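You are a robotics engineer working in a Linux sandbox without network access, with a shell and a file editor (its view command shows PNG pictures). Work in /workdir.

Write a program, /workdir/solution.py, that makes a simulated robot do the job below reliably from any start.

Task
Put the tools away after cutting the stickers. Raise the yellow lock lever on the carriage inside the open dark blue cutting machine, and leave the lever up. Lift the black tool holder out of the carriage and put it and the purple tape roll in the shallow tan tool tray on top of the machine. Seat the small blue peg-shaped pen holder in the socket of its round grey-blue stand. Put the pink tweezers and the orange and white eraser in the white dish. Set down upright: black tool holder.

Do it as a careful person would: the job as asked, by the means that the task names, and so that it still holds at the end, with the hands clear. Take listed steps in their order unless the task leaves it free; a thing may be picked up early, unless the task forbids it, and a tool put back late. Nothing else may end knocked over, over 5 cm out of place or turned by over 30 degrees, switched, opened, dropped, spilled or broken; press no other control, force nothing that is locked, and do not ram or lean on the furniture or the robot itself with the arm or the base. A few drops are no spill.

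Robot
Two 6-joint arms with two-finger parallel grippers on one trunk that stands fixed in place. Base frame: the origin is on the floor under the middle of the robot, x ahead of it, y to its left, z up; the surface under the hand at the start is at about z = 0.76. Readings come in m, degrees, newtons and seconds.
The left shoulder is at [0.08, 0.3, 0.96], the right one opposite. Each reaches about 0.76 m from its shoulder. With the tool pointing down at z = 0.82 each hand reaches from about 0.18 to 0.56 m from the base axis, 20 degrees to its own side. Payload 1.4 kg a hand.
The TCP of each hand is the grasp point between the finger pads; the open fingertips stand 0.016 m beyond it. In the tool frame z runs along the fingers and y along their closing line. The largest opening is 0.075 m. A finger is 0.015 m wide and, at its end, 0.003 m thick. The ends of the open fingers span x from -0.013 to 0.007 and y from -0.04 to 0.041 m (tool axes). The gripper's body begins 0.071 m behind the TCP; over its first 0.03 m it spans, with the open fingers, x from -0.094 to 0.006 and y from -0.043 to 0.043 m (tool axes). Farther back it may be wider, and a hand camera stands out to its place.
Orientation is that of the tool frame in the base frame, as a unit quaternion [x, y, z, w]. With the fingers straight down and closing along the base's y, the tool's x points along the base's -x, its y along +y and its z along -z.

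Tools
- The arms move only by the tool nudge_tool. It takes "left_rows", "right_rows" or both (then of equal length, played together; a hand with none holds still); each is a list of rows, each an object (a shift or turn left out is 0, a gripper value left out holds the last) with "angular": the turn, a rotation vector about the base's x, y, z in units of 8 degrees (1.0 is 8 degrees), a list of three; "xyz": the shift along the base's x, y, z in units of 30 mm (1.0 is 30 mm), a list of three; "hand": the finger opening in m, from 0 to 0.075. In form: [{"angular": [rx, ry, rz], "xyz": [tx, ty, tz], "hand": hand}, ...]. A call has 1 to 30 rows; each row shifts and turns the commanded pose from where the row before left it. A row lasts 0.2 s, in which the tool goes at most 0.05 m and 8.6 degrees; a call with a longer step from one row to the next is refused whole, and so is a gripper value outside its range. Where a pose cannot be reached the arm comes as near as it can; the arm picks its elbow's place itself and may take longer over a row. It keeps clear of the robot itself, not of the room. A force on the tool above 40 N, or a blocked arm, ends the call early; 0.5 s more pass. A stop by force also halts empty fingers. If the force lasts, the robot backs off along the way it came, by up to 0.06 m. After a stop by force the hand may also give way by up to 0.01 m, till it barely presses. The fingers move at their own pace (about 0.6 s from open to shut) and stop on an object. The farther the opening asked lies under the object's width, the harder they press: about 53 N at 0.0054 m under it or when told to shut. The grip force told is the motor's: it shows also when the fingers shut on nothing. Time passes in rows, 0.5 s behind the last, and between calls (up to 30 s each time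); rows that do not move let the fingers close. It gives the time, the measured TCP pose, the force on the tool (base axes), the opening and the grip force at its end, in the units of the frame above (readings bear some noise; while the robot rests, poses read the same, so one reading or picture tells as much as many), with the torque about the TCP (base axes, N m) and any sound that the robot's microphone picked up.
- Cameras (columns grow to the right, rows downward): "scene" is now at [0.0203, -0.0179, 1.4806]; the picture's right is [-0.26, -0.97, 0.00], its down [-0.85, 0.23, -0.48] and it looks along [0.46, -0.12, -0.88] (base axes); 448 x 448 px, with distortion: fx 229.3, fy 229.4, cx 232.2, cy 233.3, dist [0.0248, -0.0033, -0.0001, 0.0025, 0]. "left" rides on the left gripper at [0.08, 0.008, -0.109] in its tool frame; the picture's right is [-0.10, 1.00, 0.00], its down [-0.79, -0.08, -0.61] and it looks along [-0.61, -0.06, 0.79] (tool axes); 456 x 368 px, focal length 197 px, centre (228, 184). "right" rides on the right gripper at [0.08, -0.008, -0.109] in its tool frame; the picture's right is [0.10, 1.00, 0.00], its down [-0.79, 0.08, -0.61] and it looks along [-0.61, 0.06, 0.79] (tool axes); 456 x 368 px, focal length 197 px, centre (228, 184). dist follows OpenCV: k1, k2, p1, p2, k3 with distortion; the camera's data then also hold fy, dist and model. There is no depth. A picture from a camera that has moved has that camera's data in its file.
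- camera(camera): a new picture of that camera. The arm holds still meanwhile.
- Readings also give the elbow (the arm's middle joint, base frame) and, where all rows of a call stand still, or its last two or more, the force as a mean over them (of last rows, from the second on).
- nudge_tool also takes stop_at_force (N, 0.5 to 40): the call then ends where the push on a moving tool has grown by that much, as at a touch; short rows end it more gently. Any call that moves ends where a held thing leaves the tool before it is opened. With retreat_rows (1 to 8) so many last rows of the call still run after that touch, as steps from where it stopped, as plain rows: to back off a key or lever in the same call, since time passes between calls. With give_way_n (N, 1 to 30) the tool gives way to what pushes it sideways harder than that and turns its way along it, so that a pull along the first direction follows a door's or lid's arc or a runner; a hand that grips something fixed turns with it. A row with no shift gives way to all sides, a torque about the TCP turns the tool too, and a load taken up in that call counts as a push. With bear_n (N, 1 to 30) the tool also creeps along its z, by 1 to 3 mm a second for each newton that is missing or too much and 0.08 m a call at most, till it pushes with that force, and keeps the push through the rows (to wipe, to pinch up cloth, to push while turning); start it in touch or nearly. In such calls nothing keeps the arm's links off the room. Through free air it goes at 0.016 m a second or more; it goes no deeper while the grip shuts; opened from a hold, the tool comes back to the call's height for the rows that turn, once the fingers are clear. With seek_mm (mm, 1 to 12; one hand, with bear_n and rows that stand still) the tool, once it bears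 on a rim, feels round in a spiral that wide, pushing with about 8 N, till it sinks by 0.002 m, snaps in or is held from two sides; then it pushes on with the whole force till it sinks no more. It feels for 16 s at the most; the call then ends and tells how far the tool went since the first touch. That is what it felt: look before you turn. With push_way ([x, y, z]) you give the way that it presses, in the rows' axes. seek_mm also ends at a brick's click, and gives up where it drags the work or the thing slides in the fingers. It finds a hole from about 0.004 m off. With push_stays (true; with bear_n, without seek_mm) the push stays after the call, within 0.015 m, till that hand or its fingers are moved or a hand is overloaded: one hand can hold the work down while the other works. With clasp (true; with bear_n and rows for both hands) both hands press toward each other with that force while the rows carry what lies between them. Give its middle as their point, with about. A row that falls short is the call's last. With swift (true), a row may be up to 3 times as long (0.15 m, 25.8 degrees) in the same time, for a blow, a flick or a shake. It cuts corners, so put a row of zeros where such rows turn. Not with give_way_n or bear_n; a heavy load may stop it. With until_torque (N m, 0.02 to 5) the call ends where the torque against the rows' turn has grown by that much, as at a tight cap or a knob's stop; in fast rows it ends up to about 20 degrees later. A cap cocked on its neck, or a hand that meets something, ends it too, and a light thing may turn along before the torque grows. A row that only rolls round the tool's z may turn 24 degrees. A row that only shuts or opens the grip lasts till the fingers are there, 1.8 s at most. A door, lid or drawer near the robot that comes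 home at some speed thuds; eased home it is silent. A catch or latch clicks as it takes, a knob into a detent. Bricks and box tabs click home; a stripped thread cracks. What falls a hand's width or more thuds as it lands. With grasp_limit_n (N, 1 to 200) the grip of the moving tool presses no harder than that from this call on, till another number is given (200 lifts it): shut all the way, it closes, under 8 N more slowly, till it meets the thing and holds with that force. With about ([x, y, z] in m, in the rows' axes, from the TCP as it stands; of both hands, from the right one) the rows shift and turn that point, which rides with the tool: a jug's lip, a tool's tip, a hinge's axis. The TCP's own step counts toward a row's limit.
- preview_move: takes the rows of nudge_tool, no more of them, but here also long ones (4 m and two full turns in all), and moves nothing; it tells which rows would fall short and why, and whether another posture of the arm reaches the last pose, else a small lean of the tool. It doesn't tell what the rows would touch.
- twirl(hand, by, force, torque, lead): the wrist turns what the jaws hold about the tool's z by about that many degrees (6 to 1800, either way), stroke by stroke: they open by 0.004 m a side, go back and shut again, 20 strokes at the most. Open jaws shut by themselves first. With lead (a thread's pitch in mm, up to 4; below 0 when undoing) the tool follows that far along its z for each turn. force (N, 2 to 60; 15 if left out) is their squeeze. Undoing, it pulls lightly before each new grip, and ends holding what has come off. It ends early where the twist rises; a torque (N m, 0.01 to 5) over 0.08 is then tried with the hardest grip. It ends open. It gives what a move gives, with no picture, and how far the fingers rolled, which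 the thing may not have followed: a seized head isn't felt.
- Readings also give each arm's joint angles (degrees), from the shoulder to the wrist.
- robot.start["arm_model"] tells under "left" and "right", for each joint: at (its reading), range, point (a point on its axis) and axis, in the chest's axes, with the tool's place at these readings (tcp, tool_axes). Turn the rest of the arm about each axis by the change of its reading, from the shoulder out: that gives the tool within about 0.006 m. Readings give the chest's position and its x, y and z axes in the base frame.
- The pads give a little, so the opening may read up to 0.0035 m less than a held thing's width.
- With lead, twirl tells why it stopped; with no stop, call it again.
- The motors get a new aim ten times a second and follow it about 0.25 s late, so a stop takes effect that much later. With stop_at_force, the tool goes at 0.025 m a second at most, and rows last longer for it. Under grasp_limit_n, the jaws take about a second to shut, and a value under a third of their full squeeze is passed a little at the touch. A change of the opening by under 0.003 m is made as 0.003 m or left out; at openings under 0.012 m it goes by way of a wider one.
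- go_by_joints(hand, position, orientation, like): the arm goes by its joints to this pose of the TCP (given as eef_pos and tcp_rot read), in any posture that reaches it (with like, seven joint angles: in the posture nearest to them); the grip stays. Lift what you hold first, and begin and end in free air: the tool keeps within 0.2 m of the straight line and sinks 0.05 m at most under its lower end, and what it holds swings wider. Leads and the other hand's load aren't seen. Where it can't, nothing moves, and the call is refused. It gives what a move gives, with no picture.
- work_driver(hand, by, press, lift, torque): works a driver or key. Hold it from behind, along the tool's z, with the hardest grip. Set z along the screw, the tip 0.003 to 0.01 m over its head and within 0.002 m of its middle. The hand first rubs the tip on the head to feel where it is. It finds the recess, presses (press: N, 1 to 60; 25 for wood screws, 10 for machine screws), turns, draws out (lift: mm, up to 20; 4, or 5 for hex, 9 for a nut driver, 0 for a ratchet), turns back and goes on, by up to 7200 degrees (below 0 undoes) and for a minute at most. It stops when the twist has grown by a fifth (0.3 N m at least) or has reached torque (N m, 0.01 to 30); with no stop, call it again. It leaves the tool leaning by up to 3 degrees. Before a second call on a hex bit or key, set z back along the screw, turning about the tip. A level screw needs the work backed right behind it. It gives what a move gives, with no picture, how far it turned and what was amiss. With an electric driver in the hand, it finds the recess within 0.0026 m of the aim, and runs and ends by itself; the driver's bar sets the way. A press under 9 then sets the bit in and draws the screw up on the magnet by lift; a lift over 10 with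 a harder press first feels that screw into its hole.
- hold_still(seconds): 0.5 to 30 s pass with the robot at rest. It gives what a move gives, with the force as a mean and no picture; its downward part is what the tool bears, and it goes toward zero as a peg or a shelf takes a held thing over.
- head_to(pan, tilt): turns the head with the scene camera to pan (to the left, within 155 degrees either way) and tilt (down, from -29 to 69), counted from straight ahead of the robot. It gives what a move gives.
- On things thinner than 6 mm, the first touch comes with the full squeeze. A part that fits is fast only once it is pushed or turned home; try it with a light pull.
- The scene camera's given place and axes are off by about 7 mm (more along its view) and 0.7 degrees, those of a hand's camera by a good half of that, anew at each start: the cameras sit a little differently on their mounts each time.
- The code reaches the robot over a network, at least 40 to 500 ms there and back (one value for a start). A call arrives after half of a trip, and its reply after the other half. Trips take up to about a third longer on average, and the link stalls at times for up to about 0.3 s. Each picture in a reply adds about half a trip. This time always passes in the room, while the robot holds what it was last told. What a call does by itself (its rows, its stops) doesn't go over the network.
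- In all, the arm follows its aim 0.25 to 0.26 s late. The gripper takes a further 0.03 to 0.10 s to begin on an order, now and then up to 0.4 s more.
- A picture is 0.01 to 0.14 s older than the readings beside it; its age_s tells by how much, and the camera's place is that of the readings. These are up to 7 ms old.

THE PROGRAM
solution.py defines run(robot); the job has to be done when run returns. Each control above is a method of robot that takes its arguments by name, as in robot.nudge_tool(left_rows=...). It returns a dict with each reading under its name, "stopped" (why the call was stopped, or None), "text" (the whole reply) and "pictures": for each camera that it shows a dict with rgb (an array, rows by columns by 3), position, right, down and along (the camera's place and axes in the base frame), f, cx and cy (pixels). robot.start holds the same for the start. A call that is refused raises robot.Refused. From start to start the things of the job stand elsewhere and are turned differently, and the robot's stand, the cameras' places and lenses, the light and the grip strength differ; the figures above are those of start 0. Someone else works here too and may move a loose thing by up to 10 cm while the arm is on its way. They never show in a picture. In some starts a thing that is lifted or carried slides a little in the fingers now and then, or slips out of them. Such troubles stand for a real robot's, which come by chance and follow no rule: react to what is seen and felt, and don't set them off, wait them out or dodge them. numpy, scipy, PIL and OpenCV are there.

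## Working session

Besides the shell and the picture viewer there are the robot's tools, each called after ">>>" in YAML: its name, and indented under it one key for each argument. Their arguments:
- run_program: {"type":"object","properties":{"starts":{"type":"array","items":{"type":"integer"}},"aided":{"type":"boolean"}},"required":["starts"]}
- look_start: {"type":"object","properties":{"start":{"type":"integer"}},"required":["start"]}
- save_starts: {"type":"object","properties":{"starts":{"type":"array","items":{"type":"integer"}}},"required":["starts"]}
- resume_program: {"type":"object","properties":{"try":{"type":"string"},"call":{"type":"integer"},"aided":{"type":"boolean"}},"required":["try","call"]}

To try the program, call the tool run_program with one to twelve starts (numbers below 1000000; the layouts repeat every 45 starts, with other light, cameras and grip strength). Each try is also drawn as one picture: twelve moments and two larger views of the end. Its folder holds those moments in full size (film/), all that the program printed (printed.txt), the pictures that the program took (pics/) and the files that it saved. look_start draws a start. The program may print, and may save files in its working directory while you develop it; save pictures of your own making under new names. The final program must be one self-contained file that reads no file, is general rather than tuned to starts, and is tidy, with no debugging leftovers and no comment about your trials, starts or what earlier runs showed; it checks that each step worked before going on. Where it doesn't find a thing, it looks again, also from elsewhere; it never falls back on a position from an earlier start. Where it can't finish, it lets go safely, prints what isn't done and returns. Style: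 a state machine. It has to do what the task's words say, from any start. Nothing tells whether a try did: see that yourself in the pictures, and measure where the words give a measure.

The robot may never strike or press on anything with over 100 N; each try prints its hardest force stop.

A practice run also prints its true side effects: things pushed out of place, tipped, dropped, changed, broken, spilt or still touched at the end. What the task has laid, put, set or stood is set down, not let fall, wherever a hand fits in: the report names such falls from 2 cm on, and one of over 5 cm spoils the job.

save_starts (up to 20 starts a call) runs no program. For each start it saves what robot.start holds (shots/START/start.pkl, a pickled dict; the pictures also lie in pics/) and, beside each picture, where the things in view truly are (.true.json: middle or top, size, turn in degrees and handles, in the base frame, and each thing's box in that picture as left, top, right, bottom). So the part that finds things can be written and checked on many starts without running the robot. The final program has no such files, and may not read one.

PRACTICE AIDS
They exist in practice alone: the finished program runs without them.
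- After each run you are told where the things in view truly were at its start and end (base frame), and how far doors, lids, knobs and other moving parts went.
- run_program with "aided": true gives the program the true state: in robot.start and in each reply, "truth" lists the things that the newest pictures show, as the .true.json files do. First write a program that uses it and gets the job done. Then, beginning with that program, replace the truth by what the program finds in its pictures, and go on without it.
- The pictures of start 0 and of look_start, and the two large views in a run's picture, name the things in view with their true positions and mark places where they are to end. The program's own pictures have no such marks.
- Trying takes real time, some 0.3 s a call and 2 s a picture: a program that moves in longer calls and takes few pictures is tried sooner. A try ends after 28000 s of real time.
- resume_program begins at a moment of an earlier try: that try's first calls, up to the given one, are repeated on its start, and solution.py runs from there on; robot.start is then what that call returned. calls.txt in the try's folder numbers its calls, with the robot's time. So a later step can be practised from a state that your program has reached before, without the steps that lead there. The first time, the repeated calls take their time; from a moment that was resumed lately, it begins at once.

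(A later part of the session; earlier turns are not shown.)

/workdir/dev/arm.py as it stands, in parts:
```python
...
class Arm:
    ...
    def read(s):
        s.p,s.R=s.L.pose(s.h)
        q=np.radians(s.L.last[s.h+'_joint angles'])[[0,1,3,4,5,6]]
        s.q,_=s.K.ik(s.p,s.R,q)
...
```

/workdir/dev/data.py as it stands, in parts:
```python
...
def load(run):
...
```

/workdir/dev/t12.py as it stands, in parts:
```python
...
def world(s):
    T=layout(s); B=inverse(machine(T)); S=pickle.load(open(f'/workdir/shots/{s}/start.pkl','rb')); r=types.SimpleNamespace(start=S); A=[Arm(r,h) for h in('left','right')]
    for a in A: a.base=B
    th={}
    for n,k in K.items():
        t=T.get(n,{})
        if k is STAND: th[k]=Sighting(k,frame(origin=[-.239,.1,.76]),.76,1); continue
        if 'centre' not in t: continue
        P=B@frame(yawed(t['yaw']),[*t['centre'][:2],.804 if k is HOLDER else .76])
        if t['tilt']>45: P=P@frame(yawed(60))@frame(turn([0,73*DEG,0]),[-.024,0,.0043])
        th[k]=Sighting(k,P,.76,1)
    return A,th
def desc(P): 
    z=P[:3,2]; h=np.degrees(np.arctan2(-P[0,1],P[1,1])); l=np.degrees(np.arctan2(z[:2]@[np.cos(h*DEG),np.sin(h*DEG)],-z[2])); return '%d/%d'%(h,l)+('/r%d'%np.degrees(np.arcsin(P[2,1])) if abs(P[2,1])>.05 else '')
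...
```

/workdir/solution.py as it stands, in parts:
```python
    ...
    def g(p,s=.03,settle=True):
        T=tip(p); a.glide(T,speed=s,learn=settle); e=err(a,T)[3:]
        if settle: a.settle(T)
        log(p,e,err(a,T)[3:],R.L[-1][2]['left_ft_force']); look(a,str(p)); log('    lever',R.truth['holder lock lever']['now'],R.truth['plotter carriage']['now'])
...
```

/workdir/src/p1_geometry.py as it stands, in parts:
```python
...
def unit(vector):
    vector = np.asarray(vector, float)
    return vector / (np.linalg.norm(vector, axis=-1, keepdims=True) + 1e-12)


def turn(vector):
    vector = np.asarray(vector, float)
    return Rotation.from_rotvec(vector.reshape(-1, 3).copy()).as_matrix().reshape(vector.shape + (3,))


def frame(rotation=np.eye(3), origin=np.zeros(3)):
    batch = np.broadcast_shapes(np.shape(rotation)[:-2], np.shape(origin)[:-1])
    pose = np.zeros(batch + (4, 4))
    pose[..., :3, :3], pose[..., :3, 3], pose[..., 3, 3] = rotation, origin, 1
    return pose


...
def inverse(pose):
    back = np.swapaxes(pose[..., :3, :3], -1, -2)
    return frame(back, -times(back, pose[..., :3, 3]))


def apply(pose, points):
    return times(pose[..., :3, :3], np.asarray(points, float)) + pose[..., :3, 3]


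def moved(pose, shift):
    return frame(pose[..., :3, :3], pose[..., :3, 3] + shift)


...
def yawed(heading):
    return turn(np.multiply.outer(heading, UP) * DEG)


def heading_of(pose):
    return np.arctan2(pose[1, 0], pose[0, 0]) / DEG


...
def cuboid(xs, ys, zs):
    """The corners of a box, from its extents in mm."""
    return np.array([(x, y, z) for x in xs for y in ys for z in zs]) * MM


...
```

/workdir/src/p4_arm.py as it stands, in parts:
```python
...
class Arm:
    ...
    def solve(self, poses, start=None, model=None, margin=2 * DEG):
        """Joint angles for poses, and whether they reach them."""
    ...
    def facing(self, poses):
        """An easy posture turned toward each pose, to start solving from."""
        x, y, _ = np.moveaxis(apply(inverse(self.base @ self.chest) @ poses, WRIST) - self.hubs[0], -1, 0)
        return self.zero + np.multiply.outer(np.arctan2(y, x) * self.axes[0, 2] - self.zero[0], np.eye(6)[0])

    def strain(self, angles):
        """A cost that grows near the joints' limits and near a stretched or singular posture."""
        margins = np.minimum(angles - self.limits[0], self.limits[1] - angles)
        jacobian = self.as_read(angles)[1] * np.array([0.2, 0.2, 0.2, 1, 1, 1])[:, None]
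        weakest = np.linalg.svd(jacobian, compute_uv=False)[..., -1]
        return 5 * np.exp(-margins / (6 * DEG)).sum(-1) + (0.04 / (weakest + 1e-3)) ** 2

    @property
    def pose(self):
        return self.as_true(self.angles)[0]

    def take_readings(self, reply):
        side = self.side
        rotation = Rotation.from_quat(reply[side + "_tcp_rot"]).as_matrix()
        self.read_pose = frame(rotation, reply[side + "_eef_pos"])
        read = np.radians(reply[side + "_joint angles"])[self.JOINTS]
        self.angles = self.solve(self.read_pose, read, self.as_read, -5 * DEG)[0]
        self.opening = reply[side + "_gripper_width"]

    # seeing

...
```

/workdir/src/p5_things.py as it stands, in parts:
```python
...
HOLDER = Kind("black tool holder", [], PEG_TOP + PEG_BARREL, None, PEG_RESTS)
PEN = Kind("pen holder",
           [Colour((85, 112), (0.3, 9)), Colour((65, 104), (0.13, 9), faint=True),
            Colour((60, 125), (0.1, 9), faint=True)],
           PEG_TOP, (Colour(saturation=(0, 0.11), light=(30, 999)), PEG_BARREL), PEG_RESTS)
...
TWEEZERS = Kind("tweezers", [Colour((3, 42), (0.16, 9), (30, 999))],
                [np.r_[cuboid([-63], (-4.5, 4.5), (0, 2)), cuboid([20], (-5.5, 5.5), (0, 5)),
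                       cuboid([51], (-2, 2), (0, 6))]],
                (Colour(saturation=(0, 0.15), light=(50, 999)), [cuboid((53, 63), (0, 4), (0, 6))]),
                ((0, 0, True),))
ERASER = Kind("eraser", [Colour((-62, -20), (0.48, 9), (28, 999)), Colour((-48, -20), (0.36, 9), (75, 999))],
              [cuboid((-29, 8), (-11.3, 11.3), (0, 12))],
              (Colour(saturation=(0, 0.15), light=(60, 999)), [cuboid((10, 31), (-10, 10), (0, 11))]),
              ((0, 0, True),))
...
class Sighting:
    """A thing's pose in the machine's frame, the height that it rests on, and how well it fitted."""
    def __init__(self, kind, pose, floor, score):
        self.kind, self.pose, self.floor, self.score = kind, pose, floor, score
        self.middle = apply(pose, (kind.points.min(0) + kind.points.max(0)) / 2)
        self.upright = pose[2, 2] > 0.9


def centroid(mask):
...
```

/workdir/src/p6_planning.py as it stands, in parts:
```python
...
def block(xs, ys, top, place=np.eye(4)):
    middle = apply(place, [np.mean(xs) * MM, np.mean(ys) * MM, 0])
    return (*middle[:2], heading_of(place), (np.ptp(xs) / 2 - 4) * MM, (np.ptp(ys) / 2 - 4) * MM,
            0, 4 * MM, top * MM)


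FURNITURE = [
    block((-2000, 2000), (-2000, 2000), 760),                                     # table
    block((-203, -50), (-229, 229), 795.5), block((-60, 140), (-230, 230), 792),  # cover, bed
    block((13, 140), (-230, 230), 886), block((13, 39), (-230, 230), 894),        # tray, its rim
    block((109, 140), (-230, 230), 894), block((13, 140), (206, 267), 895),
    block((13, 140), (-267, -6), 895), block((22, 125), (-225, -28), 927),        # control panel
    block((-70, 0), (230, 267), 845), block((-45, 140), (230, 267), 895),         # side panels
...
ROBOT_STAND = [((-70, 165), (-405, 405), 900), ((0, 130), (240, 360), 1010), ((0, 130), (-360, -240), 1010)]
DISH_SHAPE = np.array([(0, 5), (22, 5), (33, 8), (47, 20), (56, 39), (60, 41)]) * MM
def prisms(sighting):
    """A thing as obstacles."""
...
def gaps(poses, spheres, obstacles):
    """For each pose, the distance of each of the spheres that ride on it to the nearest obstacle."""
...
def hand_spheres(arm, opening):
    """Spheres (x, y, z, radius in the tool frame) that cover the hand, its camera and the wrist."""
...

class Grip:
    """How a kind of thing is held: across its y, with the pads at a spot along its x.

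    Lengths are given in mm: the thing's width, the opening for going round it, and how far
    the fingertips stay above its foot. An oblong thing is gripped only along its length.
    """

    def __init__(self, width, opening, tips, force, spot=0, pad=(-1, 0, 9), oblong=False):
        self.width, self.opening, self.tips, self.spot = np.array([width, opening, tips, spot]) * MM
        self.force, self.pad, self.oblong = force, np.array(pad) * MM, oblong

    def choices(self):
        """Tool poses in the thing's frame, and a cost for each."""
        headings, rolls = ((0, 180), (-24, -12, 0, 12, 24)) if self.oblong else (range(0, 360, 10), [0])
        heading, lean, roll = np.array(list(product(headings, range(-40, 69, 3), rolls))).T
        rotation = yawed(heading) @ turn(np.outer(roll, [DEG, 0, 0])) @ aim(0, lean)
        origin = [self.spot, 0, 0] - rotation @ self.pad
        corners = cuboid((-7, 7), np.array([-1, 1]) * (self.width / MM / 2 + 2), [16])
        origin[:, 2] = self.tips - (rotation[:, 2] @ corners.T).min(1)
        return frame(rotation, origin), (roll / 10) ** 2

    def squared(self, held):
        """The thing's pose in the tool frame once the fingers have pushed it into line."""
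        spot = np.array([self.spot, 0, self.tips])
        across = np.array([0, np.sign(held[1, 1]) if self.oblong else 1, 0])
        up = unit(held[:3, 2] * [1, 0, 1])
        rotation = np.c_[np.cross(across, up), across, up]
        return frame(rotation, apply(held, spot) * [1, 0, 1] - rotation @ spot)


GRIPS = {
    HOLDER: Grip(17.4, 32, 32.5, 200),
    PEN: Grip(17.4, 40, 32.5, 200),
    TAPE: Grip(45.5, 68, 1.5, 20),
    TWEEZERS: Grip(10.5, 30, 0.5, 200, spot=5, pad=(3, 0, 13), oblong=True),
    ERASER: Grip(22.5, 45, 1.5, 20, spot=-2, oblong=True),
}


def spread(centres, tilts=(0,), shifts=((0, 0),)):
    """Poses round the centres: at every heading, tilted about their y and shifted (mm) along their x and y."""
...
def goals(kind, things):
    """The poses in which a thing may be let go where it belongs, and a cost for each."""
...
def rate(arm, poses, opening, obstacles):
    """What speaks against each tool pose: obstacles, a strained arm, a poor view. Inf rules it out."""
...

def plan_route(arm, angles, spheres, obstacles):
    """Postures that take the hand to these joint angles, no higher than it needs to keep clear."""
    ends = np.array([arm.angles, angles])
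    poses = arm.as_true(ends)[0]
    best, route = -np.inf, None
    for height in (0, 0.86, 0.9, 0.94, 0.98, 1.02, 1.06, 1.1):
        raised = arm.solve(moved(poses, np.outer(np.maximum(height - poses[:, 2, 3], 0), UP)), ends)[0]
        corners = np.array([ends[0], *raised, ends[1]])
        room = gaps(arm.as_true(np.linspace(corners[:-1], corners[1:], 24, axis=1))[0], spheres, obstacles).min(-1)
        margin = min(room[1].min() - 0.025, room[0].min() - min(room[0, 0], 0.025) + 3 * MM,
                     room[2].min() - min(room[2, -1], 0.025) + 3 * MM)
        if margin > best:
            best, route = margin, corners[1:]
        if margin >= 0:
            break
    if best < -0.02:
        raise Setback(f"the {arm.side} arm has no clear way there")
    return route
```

```bash
cd /workdir; cat > dev/t14.py <<'E'
from t12 import *
for s in (1,25,2,26):
    A,th=world(s); print(s,{k.name:(v.middle.round(3),round(heading_of(v.pose))) for k,v in th.items() if k in(ERASER,DISH,TWEEZERS)},[apply(a.base@a.chest,a.hubs[1]).round(3) for a in A])
    k=ERASER; th.pop(TWEEZERS,0); obs=FURNITURE+[p for o in th.values() if o.kind is not k for p in prisms(o)]; G=goals(k,th); g=GRIPS[k]; ch,cc=g.choices()
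    for a in A:
        P=th[k].pose@ch; c=rate(a,P,g.opening,obs); i=np.argsort(c)[:60]; print(' ',a.side,'picks',[(desc(P[j]),round(c[j])) for j in i if c[j]<99][::6])
        for lean in (26,41,50):
            held=g.squared(inverse([x for x in ch if abs(x[2,2]+np.cos(lean*DEG))<1e-3 and x[2,0]<0 and abs(x[2,1])<.01][0])); Q=G[0]@inverse(held); c=rate(a,Q,.03,obs); j=(c+G[1]).argmin()
            if c[j]<99: r=gaps(Q[j],hand_spheres(a,.03),obs); print('    ',lean,desc(Q[j]),c[j].round(1),G[1][j].round(1),G[0][j][:3,3].round(3),np.sort(r)[:6]*1e3,np.argsort(r)[:6])
E
python dev/t14.py
```

```text
1 {'tweezers': (array([-0.32, -0.19,  0.76]), -96), 'eraser': (array([-0.33, -0.31,  0.77]), -121), 'dish': (array([-0.17, -0.33,  0.78]), 79)} [array([-0.6 ,  0.3 ,  0.96]), array([-0.6 , -0.3 ,  0.96])]
  left picks []
  right picks [('58/31', 3), ('58/41', 3), ('58/-22', 4), ('58/32/r12', 4), ('58/38/r12', 4), ('58/23/r-12', 4), ('58/20/r-11', 5), ('58/17/r-12', 5), ('58/-25/r-12', 5), ('-121/-28', 5)]
     26 40/16 0.7 0.9 [-0.17 -0.33  0.77] [10.16 10.16 12.91 12.91 19.05 19.05] [3 2 1 0 7 6]
     41 40/31 0.7 0.9 [-0.17 -0.33  0.77] [ 9.96  9.96 15.11 15.11 18.05 18.05] [3 2 1 0 7 6]
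     50 29/40 1.3 0.9 [-0.17 -0.33  0.77] [ 9.75  9.75 16.18 16.18 17.05 17.05] [3 2 1 0 7 6]
25 {'tweezers': (array([-0.33, -0.23,  0.76]), 44), 'eraser': (array([-0.31, -0.46,  0.77]), -147), 'dish': (array([-0.18, -0.38,  0.78]), -87)} [array([-0.51,  0.16,  0.96]), array([-0.94, -0.27,  0.96])]
  left picks []
     26 -50/45 3.7 1.5 [-0.18 -0.38  0.78] [11.1  11.1  11.11 11.11 13.8  13.8 ] [14 15  3  2 18 19]
     41 -50/41 5.2 0.0 [-0.18 -0.38  0.77] [ 4.21  4.21 10.77 10.77 11.41 11.41] [3 2 1 0 7 6]
     50 -59/40 4.7 0.9 [-0.18 -0.38  0.77] [ 9.75  9.75 16.18 16.18 17.05 17.05] [3 2 1 0 7 6]
  right picks [('33/53/r-12', 19)]
2 {'tweezers': (array([-0.32, -0.19,  0.76]), -75), 'eraser': (array([-0.33, -0.37,  0.77]), 16), 'dish': (array([-0.18, -0.36,  0.78]), -174)} [array([-0.26,  0.6 ,  0.96]), array([-0.68,  0.18,  0.96])]
  left picks []
  right picks []
26 {'eraser': (array([-0.33, -0.45,  0.77]), -28), 'dish': (array([-0.15, -0.39,  0.78]), 9)} [array([-0.31,  0.46,  0.96]), array([-0.73,  0.03,  0.96])]
  left picks []
  right picks [('-27/47', 4), ('-27/50/r-12', 6), ('-27/53/r12', 8)]
```

```bash
cd /workdir; python - <<'E'
s=open('src/p6_planning.py').read()
a=s.index('class Grip:'); b=s.index('def plan_route')
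s=s[:a]+'''class Grip:
    """A way to hold a thing, with lengths in mm and angles in degrees.

    The fingers go round it at the opening and shut on its width, with their tips that far above
    its foot and the pad's point over one of the spots along its x. They come from one of the
    sides; a skew from that side is one that a round thing doesn't mind or a light one turns by.
    """

    def __init__(self, width, opening, tips, force, pad=(-1, 0, 9), spots=(0,), sides=(0,),
                 skews=range(0, 360, 10), rolls=(0,), cost=0):
        self.width, self.opening, self.force = width * MM, opening * MM, force
        spot, side, skew, lean, roll = np.array(list(product(spots, sides, skews, range(-40, 69, 3), rolls))).T
        rotation = turn(np.outer(roll, [DEG, 0, 0])) @ aim(0, lean)
        origin = -rotation @ pad * MM
        corners = cuboid((-7, 7), (-width / 2 - 2, width / 2 + 2), [16])
        origin[:, 2] = tips * MM - (rotation[:, 2] @ corners.T).min(1)
        place = np.outer(spot, [MM, 0, 0])
        self.tools = frame(yawed(side + skew), place) @ frame(rotation, origin)
        self.holds = inverse(frame(yawed(side), place) @ frame(rotation, origin))
        self.costs = cost + (roll / 10) ** 2 + ((spot - spots[0]) / 20) ** 2


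ROLLS = (-24, -12, 0, 12, 24)
GRIPS = {
    HOLDER: [Grip(17.4, 30, 33, 200, (-1, 0, 10)), Grip(17.4, 30, 36, 200, (-1, 0, 10), cost=1.5)],
    PEN: [Grip(17.4, 40, 33, 200), Grip(17.4, 29, 33, 200, cost=2)],
    TAPE: [Grip(45.5, 66, 1.5, 20), Grip(45.5, 58, 1.5, 20, rolls=(-12, 0, 12), cost=3)],
    TWEEZERS: [Grip(10.5, 27, 0.5, 200, (3, 0, 13), (5, 25, -15, -30), (0, 180), (0,), ROLLS),
               Grip(10.5, 36, 0.5, 200, (3, 0, 13), (5,), (0, 180), (-35, -20, 20, 35), ROLLS, cost=5)],
    ERASER: [Grip(22.5, 42, 1.5, 20, (-1, 0, 9), (-4, -16, 14), (0, 180), (0,), ROLLS),
             Grip(61, 75, 1.5, 20, (-1, 0, 9), (1,), (90, 270), (0,), (0,), cost=3),
             Grip(22.5, 50, 1.5, 20, (-1, 0, 9), (-4,), (0, 180), (-25, 25), ROLLS, cost=5)],
}


class Load:
    """A thing in the hand: its grip, and its pose in the tool frame."""

    def __init__(self, kind, grip, pose):
        self.kind, self.grip, self.pose = kind, grip, pose

    def spheres(self):
        points = apply(self.pose, self.kind.points[::1 + len(self.kind.points) // 40])
        return np.c_[points, np.full(len(points), 2 * MM)]


def spread(centres, tilts=((0, 0),), shifts=((0, 0),)):
    """Poses round the centres at every heading, tilted about and shifted (mm) along their x and y."""
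    rows = np.array([(*centre, *shift, 0, *tilt, 0, heading) for centre, shift, tilt, heading
                     in product(centres, shifts, tilts, range(0, 360, 10))])
    poses = frame(yawed(rows[:, 9]), rows[:, :3]) @ frame(turn(rows[:, 6:9] * DEG), rows[:, 3:6] * MM)
    return poses, np.linalg.norm(rows[:, 6:9], axis=1)


def lowered(poses, points, surface):
    """The poses moved down or up until one of the points touches the surface, a function of places."""
    points = apply(poses[:, None], points)
    return moved(poses, np.outer((surface(points) - points[..., 2]).max(1), UP))


def dish_goals(kind, things):
    dish = things[DISH]

    def bowl(points):
        radius = np.linalg.norm(points[..., :2] - dish.middle[:2], axis=-1)
        return dish.floor + np.interp(radius, *DISH_SHAPE.T, right=0)

    if kind is TWEEZERS:
        poses = spread([dish.middle], product([0], (-24, -17, -10, 10, 17, 24)), product((-22, 22), (-11, 11)))[0]
    else:
        tilts = [(0, 0)] + [tilt for angle in (-22, -11, 11, 22) for tilt in ((angle, 0), (0, angle))]
        poses = spread([dish.middle], tilts, ((0, -15), (0, 0), (0, 15)))[0]
    poses = lowered(poses, np.linspace(kind.points, kind.points * [0, 1, 1], 12).reshape(-1, 3), bowl)
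    costs = (poses[:, 2, 3] - poses[:, 2, 3].min()) / 0.006
    if kind is ERASER and TWEEZERS in things:
        ends = apply((inverse(things[TWEEZERS].pose) @ poses)[:, None], [(-0.03, 0, 0), (0.03, 0, 0)])[..., 1]
        costs += np.maximum(0.025 - abs(ends).min(1) * (ends.prod(1) > 0), 0) / 0.006
    return poses, costs


def goals(kind, things):
    """The poses in which a thing may be let go where it belongs, and a cost for each."""
    if kind is PEN:
        poses, tilts = spread([things[STAND].pose[:3, 3] + 4 * MM * UP])
        return poses, tilts
    if kind is HOLDER:
        spots = [(x, y, TRAY_FLOOR) for x, y in ((0.07, 0.04), (0.07, 0.16), (0.057, 0.025), (0.057, 0.175))]
        poses, tilts = spread(spots, ((0, 0), (0, -2)))
        return poses, (0.07 - poses[:, 0, 3]) / 0.01 + 2 * tilts
    if kind is TAPE:
        ys = np.array([0.04, 0.07, 0.1, 0.13, 0.16])
        ys = ys[abs(ys - things[HOLDER].middle[1]) > 0.07] if HOLDER in things else ys
        poses, tilts = spread([(0.072, y, TRAY_FLOOR) for y in ys], product([0], (-26, -19, -12, -6, 0)))
        return lowered(poses, kind.points, lambda points: TRAY_FLOOR), (tilts / 12) ** 2
    return dish_goals(kind, things)


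def raised(arm, poses, height):
    """The poses lifted, and drawn in a little toward the shoulder so as to stay within reach."""
    inward = unit((arm.shoulder - poses[..., :3, 3]) * [1, 1, 0])
    return moved(poses, height * (UP + 0.2 * inward))


def rate(arm, poses, opening, obstacles):
    """What speaks against each tool pose: obstacles, a strained arm, a poor view. Inf rules it out."""
    costs = np.full(len(poses), np.inf)
    within = np.linalg.norm(apply(poses, WRIST) - arm.shoulder, axis=1) < 0.605
    spheres = hand_spheres(arm, opening)
    scale = np.clip(spheres[:, 3], 2 * MM, 6 * MM)
    near = np.nonzero(within & (poses[:, 2, 2] < 0))[0]
    room = gaps(poses[near], spheres, obstacles) / scale
    near, room = near[room.min(1) > -0.3], room[room.min(1) > -0.3]
    if len(near):
        poses, hovering = poses[near], raised(arm, poses[near], 0.04)
        angles, reached = arm.solve(poses, arm.facing(poses))
        above, reached_above = arm.solve(hovering, angles)
        marks = apply(inverse(hovering @ arm.mount)[:, None], np.r_[MACHINE.start, MACHINE.end])
        in_view = (abs(marks[..., :2]) < 0.95 * marks[..., 2:]).all(-1).sum(1)
        lean = np.arccos(-poses[:, 2, 2]) / DEG
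        cost = (np.exp(-room) @ scale / (2 * MM) + np.maximum(arm.strain(angles), arm.strain(above))
                + 2 * np.exp(-in_view / 8) + ((lean - 25) / 30) ** 2)
        costs[near] = np.where(reached & reached_above, cost, np.inf)
    return costs


def plan_release(arm, load, targets, obstacles):
    """The cost and the tool pose of the best way to set the load down at one of the targets."""
    poses = targets[0] @ inverse(load.pose)
    costs = targets[1] + rate(arm, poses, load.grip.width + 8 * MM, obstacles)
    return costs.min(), poses[costs.argmin()]


class Plan:
    """Which arm takes a thing, with which tool pose in the thing's frame, and the load that it then has."""

    def __init__(self, arm, tool, load):
        self.arm, self.tool, self.load = arm, tool, load


def plan_grasp(arms, sighting, targets, obstacles, target_obstacles):
    """The best plan for taking a thing so that it can be set down at one of the targets, or None."""
    options = []
    for arm, grip in product(arms, GRIPS[sighting.kind]):
        costs = grip.costs + rate(arm, sighting.pose @ grip.tools, grip.opening, obstacles)
        options += [(costs[i], Plan(arm, grip.tools[i], Load(sighting.kind, grip, grip.holds[i])))
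                    for i in np.nonzero(costs < np.inf)[0]]
    least, best, tried = np.inf, None, set()
    for cost, plan in sorted(options, key=lambda option: option[0]):
        key = (plan.arm, plan.load.grip, *np.round(plan.load.pose[:3, 2], 2))
        if key not in tried and cost + 1 < least:
            tried.add(key)
            total = cost + plan_release(plan.arm, plan.load, targets, target_obstacles)[0]
            if total < least:
                least, best = total, plan
    return best


'''+s[b:]
s=s.replace("block((13, 140), (-230, 230), 886), block((13, 39), (-230, 230), 894), ","block((15, 140), (-230, 230), 886), block((15, 39), (-230, 230), 894), ").replace("block((13, 140), (206","block((15, 140), (206").replace("block((13, 140), (-267","block((15, 140), (-267")
open('src/p6_planning.py','w').write(s)
s=open('src/p4_arm.py').read()
s=s.replace('''    @property
    def pose(self):''','''    @property
    def shoulder(self):
        return apply(self.base @ self.chest, self.hubs[0] + (self.hubs[1] - self.hubs[0]) * UP)

    @property
    def pose(self):''')
open('src/p4_arm.py','w').write(s)
s=open('src/p6_planning.py').read()
s=s.replace("axis=1) < 0.605","axis=1) < 0.625")
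open('src/p6_planning.py','w').write(s)
s=open('dev/t12.py').read()
s=s[:s.index("        obs=FURN")]+'''        obs=lambda skip:FURNITURE+[block(*b,A[0].base) for b in ROBOT_STAND]+[p for o in th.values() if o.kind not in skip for p in prisms(o)]
        G=goals(k,th); o2=obs([k]+[TWEEZERS]*(k is ERASER)); pl=plan_grasp(A,th[k],G,obs([k]),o2)
        if pl is None: out.append(k.name+' NONE'); continue
        a=pl.arm; P=th[k].pose@pl.tool; c,Q=plan_release(a,pl.load,G,o2)
        out.append('%s%d %s(%.0f)>%s(%.0f)'%(a.side[0],GRIPS[k].index(pl.load.grip),desc(P),rate(a,P[None],pl.load.grip.opening,obs([k]))[0],desc(Q),c)); th[k]=Sighting(k,Q@pl.load.pose,.76,1)
    print(s,' | '.join(out),'%.0fs'%(time.time()-t0),flush=True)
'''
open('dev/t12.py','w').write(s)
E
(python dev/t12.py 0 2 4 12 20 22 24 26 > /tmp/o1 &  python dev/t12.py 1 11 21 23 25 34 38 39 > /tmp/o2; wait) 2>&1 | tail; sort -n /tmp/o1 /tmp/o2
```

```text
/workdir/src/p6_planning.py:186: RuntimeWarning: invalid value encountered in arccos
  lean = np.arccos(-poses[:, 2, 2]) / DEG
/workdir/src/p6_planning.py:186: RuntimeWarning: invalid value encountered in arccos
  lean = np.arccos(-poses[:, 2, 2]) / DEG
0 r0 0/53(3)>29/53(2) | l0 -50/40(1)>-10/46(3) | l0 -30/23(0)>-19/23(0) | r0 -1/32(2)>39/14(1) | r0 -42/-13(3)>40/8(3) 12s
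1 l0 -9/62(4)>-10/61(4) | l0 -80/46(3)>-19/65(8) | l0 -29/26(0)>-19/26(0) | r0 83/29(2)>39/12(1) | r0 58/26(1)>39/26/r-11(1) 7s
2 l0 -30/62(6)>-80/62(2) | l0 -118/44(2)>-40/49(4) | l0 -114/33(1)>160/-40(2) | r0 -74/43(3)>-40/68(9) | eraser NONE 5s
4 l0 0/59(4)>-10/59(3) | l0 -43/46(2)>-19/58(5) | l0 -54/23(0)>-19/23(0) | r0 -9/35(2)>29/17(0) | r0 -100/23(3)>30/23/r11(1) 9s
11 l0 0/53(3)>-40/53(2) | l0 -28/40(1)>-19/46(3) | l0 -69/20(0)>-19/19(0) | r0 80/26(2)>30/43(1) | r0 13/-13(3)>30/8(3) 9s
12 l0 -9/68(6)>-10/68(6) | l0 -26/47(2)>-10/73(12) | l0 -11/26(0)>-19/26(0) | r0 103/29(2)>29/12(1) | r0 -46/23(2)>29/23/r11(2) 7s
20 l0 -9/68(6)>-10/68(6) | l0 -12/47(2)>-10/73(12) | l0 -49/29(0)>-19/29(0) | r0 -39/29(2)>30/46(1) | r0 51/26(1)>30/26/r-11(2) 6s
21 l0 0/53(3)>-40/53(2) | l0 -47/38(2)>-40/44(3) | l0 -75/20(1)>-19/19(0) | r0 -13/-7(4)>70/10(1) | r0 49/23(1)>70/23/r-10(1) 7s
22 l0 -9/68(6)>-10/68(6) | l0 -23/46(2)>-10/73(12) | l0 -19/26(0)>-19/26(0) | r0 -21/29(2)>29/12(1) | r0 -5/26(1)>30/26/r11(1) 6s
23 l0 0/59(4)>-10/59(3) | l0 -31/47(2)>-19/58(5) | l0 -10/-16/r-9(1)>-19/56(2) | r0 107/29(3)>39/12(1) | r0 52/23(1)>40/23/r-11(1) 8s
24 l0 -9/62(4)>-10/61(4) | l0 -19/47(2)>-19/65(8) | l0 -14/22(0)>-19/23(0) | r0 80/29/r-11(4)>53/11/r-11(0) | r0 -62/26(3)>49/26/r11(2) 8s
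25 l0 0/53(3)>-40/53(2) | l0 -18/35(1)>0/40(3) | l0 -35/23(0)>0/23(0) | l0 -136/35(4)>-20/52(3) | l1 -57/46(5)>-70/46(13) 8s
26 l0 -170/-39(3)>-149/-40(2) | l0 -111/29(2)>-50/35(2) | r0 41/26(1)>-10/26(1) | - | r0 -27/38/r-12(4)>-24/60/r-11(18) 5s
34 l0 0/50(3)>-50/50(2) | l0 -29/29(1)>19/35(2) | l0 -19/23(0)>-50/23(0) | - | r0 -31/-25(4)>50/-3(3) 6s
38 l0 0/56(3)>0/56(3) | l0 -62/43(2)>-19/55(5) | l0 -26/23(0)>-19/23(0) | r0 -14/19(2)>29/37(1) | r0 -40/26(3)>30/26/r-11(1) 9s
39 l0 0/53(3)>-40/53(2) | l0 -81/41(2)>-19/46(3) | l0 -52/23(0)>-19/23(0) | r0 106/26(3)>39/36(1) | r0 -20/-13(3)>39/8(3) 10s
```

```bash
cd /workdir; python - <<'E'
s=open('src/p6_planning.py').read()
s=s.replace('''        poses = spread([dish.middle], tilts, ((0, -15), (0, 0), (0, 15)))[0]
    poses = lowered(poses, np.linspace(kind.points, kind.points * [0, 1, 1], 12).reshape(-1, 3), bowl)
    costs = (poses[:, 2, 3] - poses[:, 2, 3].min()) / 0.006
''','''        poses = spread([dish.middle], tilts, [*product([0], (-26, -15, 0, 15, 26)), (-15, 0), (15, 0)])[0]
    poses = lowered(poses, np.linspace(kind.points, kind.points * [0, 1, 1], 12).reshape(-1, 3), bowl)
    falls = np.repeat([0, 7 * MM, 14 * MM], len(poses))
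    poses = moved(np.tile(poses, (3, 1, 1)), np.outer(falls, UP))
    costs = (poses[:, 2, 3] - poses[:, 2, 3].min() + falls) / 0.006
''')
s=s.replace('''    poses = targets[0] @ inverse(load.pose)
    costs = targets[1] + rate(arm, poses, load.grip.width + 8 * MM, obstacles)
    return costs.min(), poses[costs.argmin()]
''','''    order = np.argsort(targets[1])
    least, best = np.inf, None
    for batch in np.array_split(order, 1 + len(order) // 500):
        if targets[1][batch[0]] + 1 < least:
            poses = targets[0][batch] @ inverse(load.pose)
            costs = targets[1][batch] + rate(arm, poses, load.grip.width + 8 * MM, obstacles)
            if costs.min() < least:
                least, best = costs.min(), poses[costs.argmin()]
    return least, best
''')
s=s.replace("np.arccos(-poses[:, 2, 2]) / DEG","np.arccos(np.minimum(-poses[:, 2, 2], 1)) / DEG")
s=s.replace("skews=range(0, 360, 10), rolls=(0,), cost=0):","skews=range(0, 360, 10), rolls=(0,), leans=range(-40, 69, 3), cost=0):")
s=s.replace("product(spots, sides, skews, range(-40, 69, 3), rolls)","product(spots, sides, skews, leans, rolls)")
s=s.replace('''GRIPS = {
    HOLDER: [Grip(17.4, 30, 33, 200, (-1, 0, 10)), Grip(17.4, 30, 36, 200, (-1, 0, 10), cost=1.5)],
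    PEN: [Grip(17.4, 40, 33, 200), Grip(17.4, 29, 33, 200, cost=2)],
''','''PEG_GRIPS = [Grip(17.4, 40, 33, 200), Grip(17.4, 29, 33, 200, cost=2)]
SLEEVE_GRIPS = [Grip(17.4, 30, tips, 200, (-1, 0, 10), leans=range(50, 69, 2), cost=cost)
                for tips, cost in ((33, 0), (36, 1.5))]
GRIPS = {
    HOLDER: PEG_GRIPS,
    PEN: PEG_GRIPS,
''')
s=s.replace("for arm, grip in product(arms, GRIPS[sighting.kind]):","for arm, grip in product(arms, SLEEVE_GRIPS if sighting.in_sleeve else GRIPS[sighting.kind]):")
open('src/p6_planning.py','w').write(s)
s=open('src/p5_things.py').read()
s=s.replace("        self.upright = pose[2, 2] > 0.9\n","        self.upright = pose[2, 2] > 0.9\n        self.in_sleeve = floor == SLEEVE[2]\n")
open('src/p5_things.py','w').write(s)
s=open('dev/t12.py').read()
s=s.replace("th[k]=Sighting(k,P,.76,1)","th[k]=Sighting(k,P,.804 if k is HOLDER else .76,1)").replace("GRIPS[k].index(","(SLEEVE_GRIPS if k is HOLDER else GRIPS[k]).index(").replace("desc(Q),c))","desc(Q),c)+(' z%.0f'%((Q@pl.load.pose)[2,3]*1e3) if k in(ERASER,TWEEZERS) else ''))")
open('dev/t12.py','w').write(s)
E
(python dev/t12.py 2 12 26 > /tmp/o1 &  python dev/t12.py 1 25 34 > /tmp/o2; wait) 2>&1 | tail; sort -n /tmp/o1 /tmp/o2
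```

```text
1 l0 -9/64(4)>-10/64(4) | l0 -80/46(3)>-19/65(8) | l0 -29/26(0)>-19/26(0) | r0 83/29(2)>39/12(1) z794 | r0 58/26(1)>39/26/r-11(1) z772 6s
2 l0 -30/59(6)>-69/59(2) | l0 -118/44(2)>-40/49(4) | l0 -114/33(1)>160/-40(2) | r0 -74/43(3)>-40/68(9) z817 | r1 -74/53(7)>-40/63(18) z797 7s
12 l0 -9/68(6)>-10/68(6) | l0 -26/47(2)>-10/73(12) | l0 -11/26(0)>-19/26(0) | r0 103/29(2)>29/12(1) z792 | r0 -46/23(2)>29/23/r11(2) z772 6s
25 l0 0/52(3)>19/52(2) | l0 -18/35(1)>-10/40(3) | l0 -35/23(0)>0/23(0) | l0 -136/35(4)>-20/52(3) z792 | l1 -57/46(5)>-90/47/r11(11) z793 14s
26 l0 0/52(3)>-69/52(1) | l0 -111/29(2)>-50/35(2) | r0 41/26(1)>-10/26(1) | - | r0 -27/47(3)>-30/57(13) z798 12s
34 l0 0/50(3)>-50/50(2) | l0 -29/29(1)>19/35(2) | l0 -19/23(0)>-50/23(0) | - | r0 -31/-25(4)>50/-3(3) z778 7s
```

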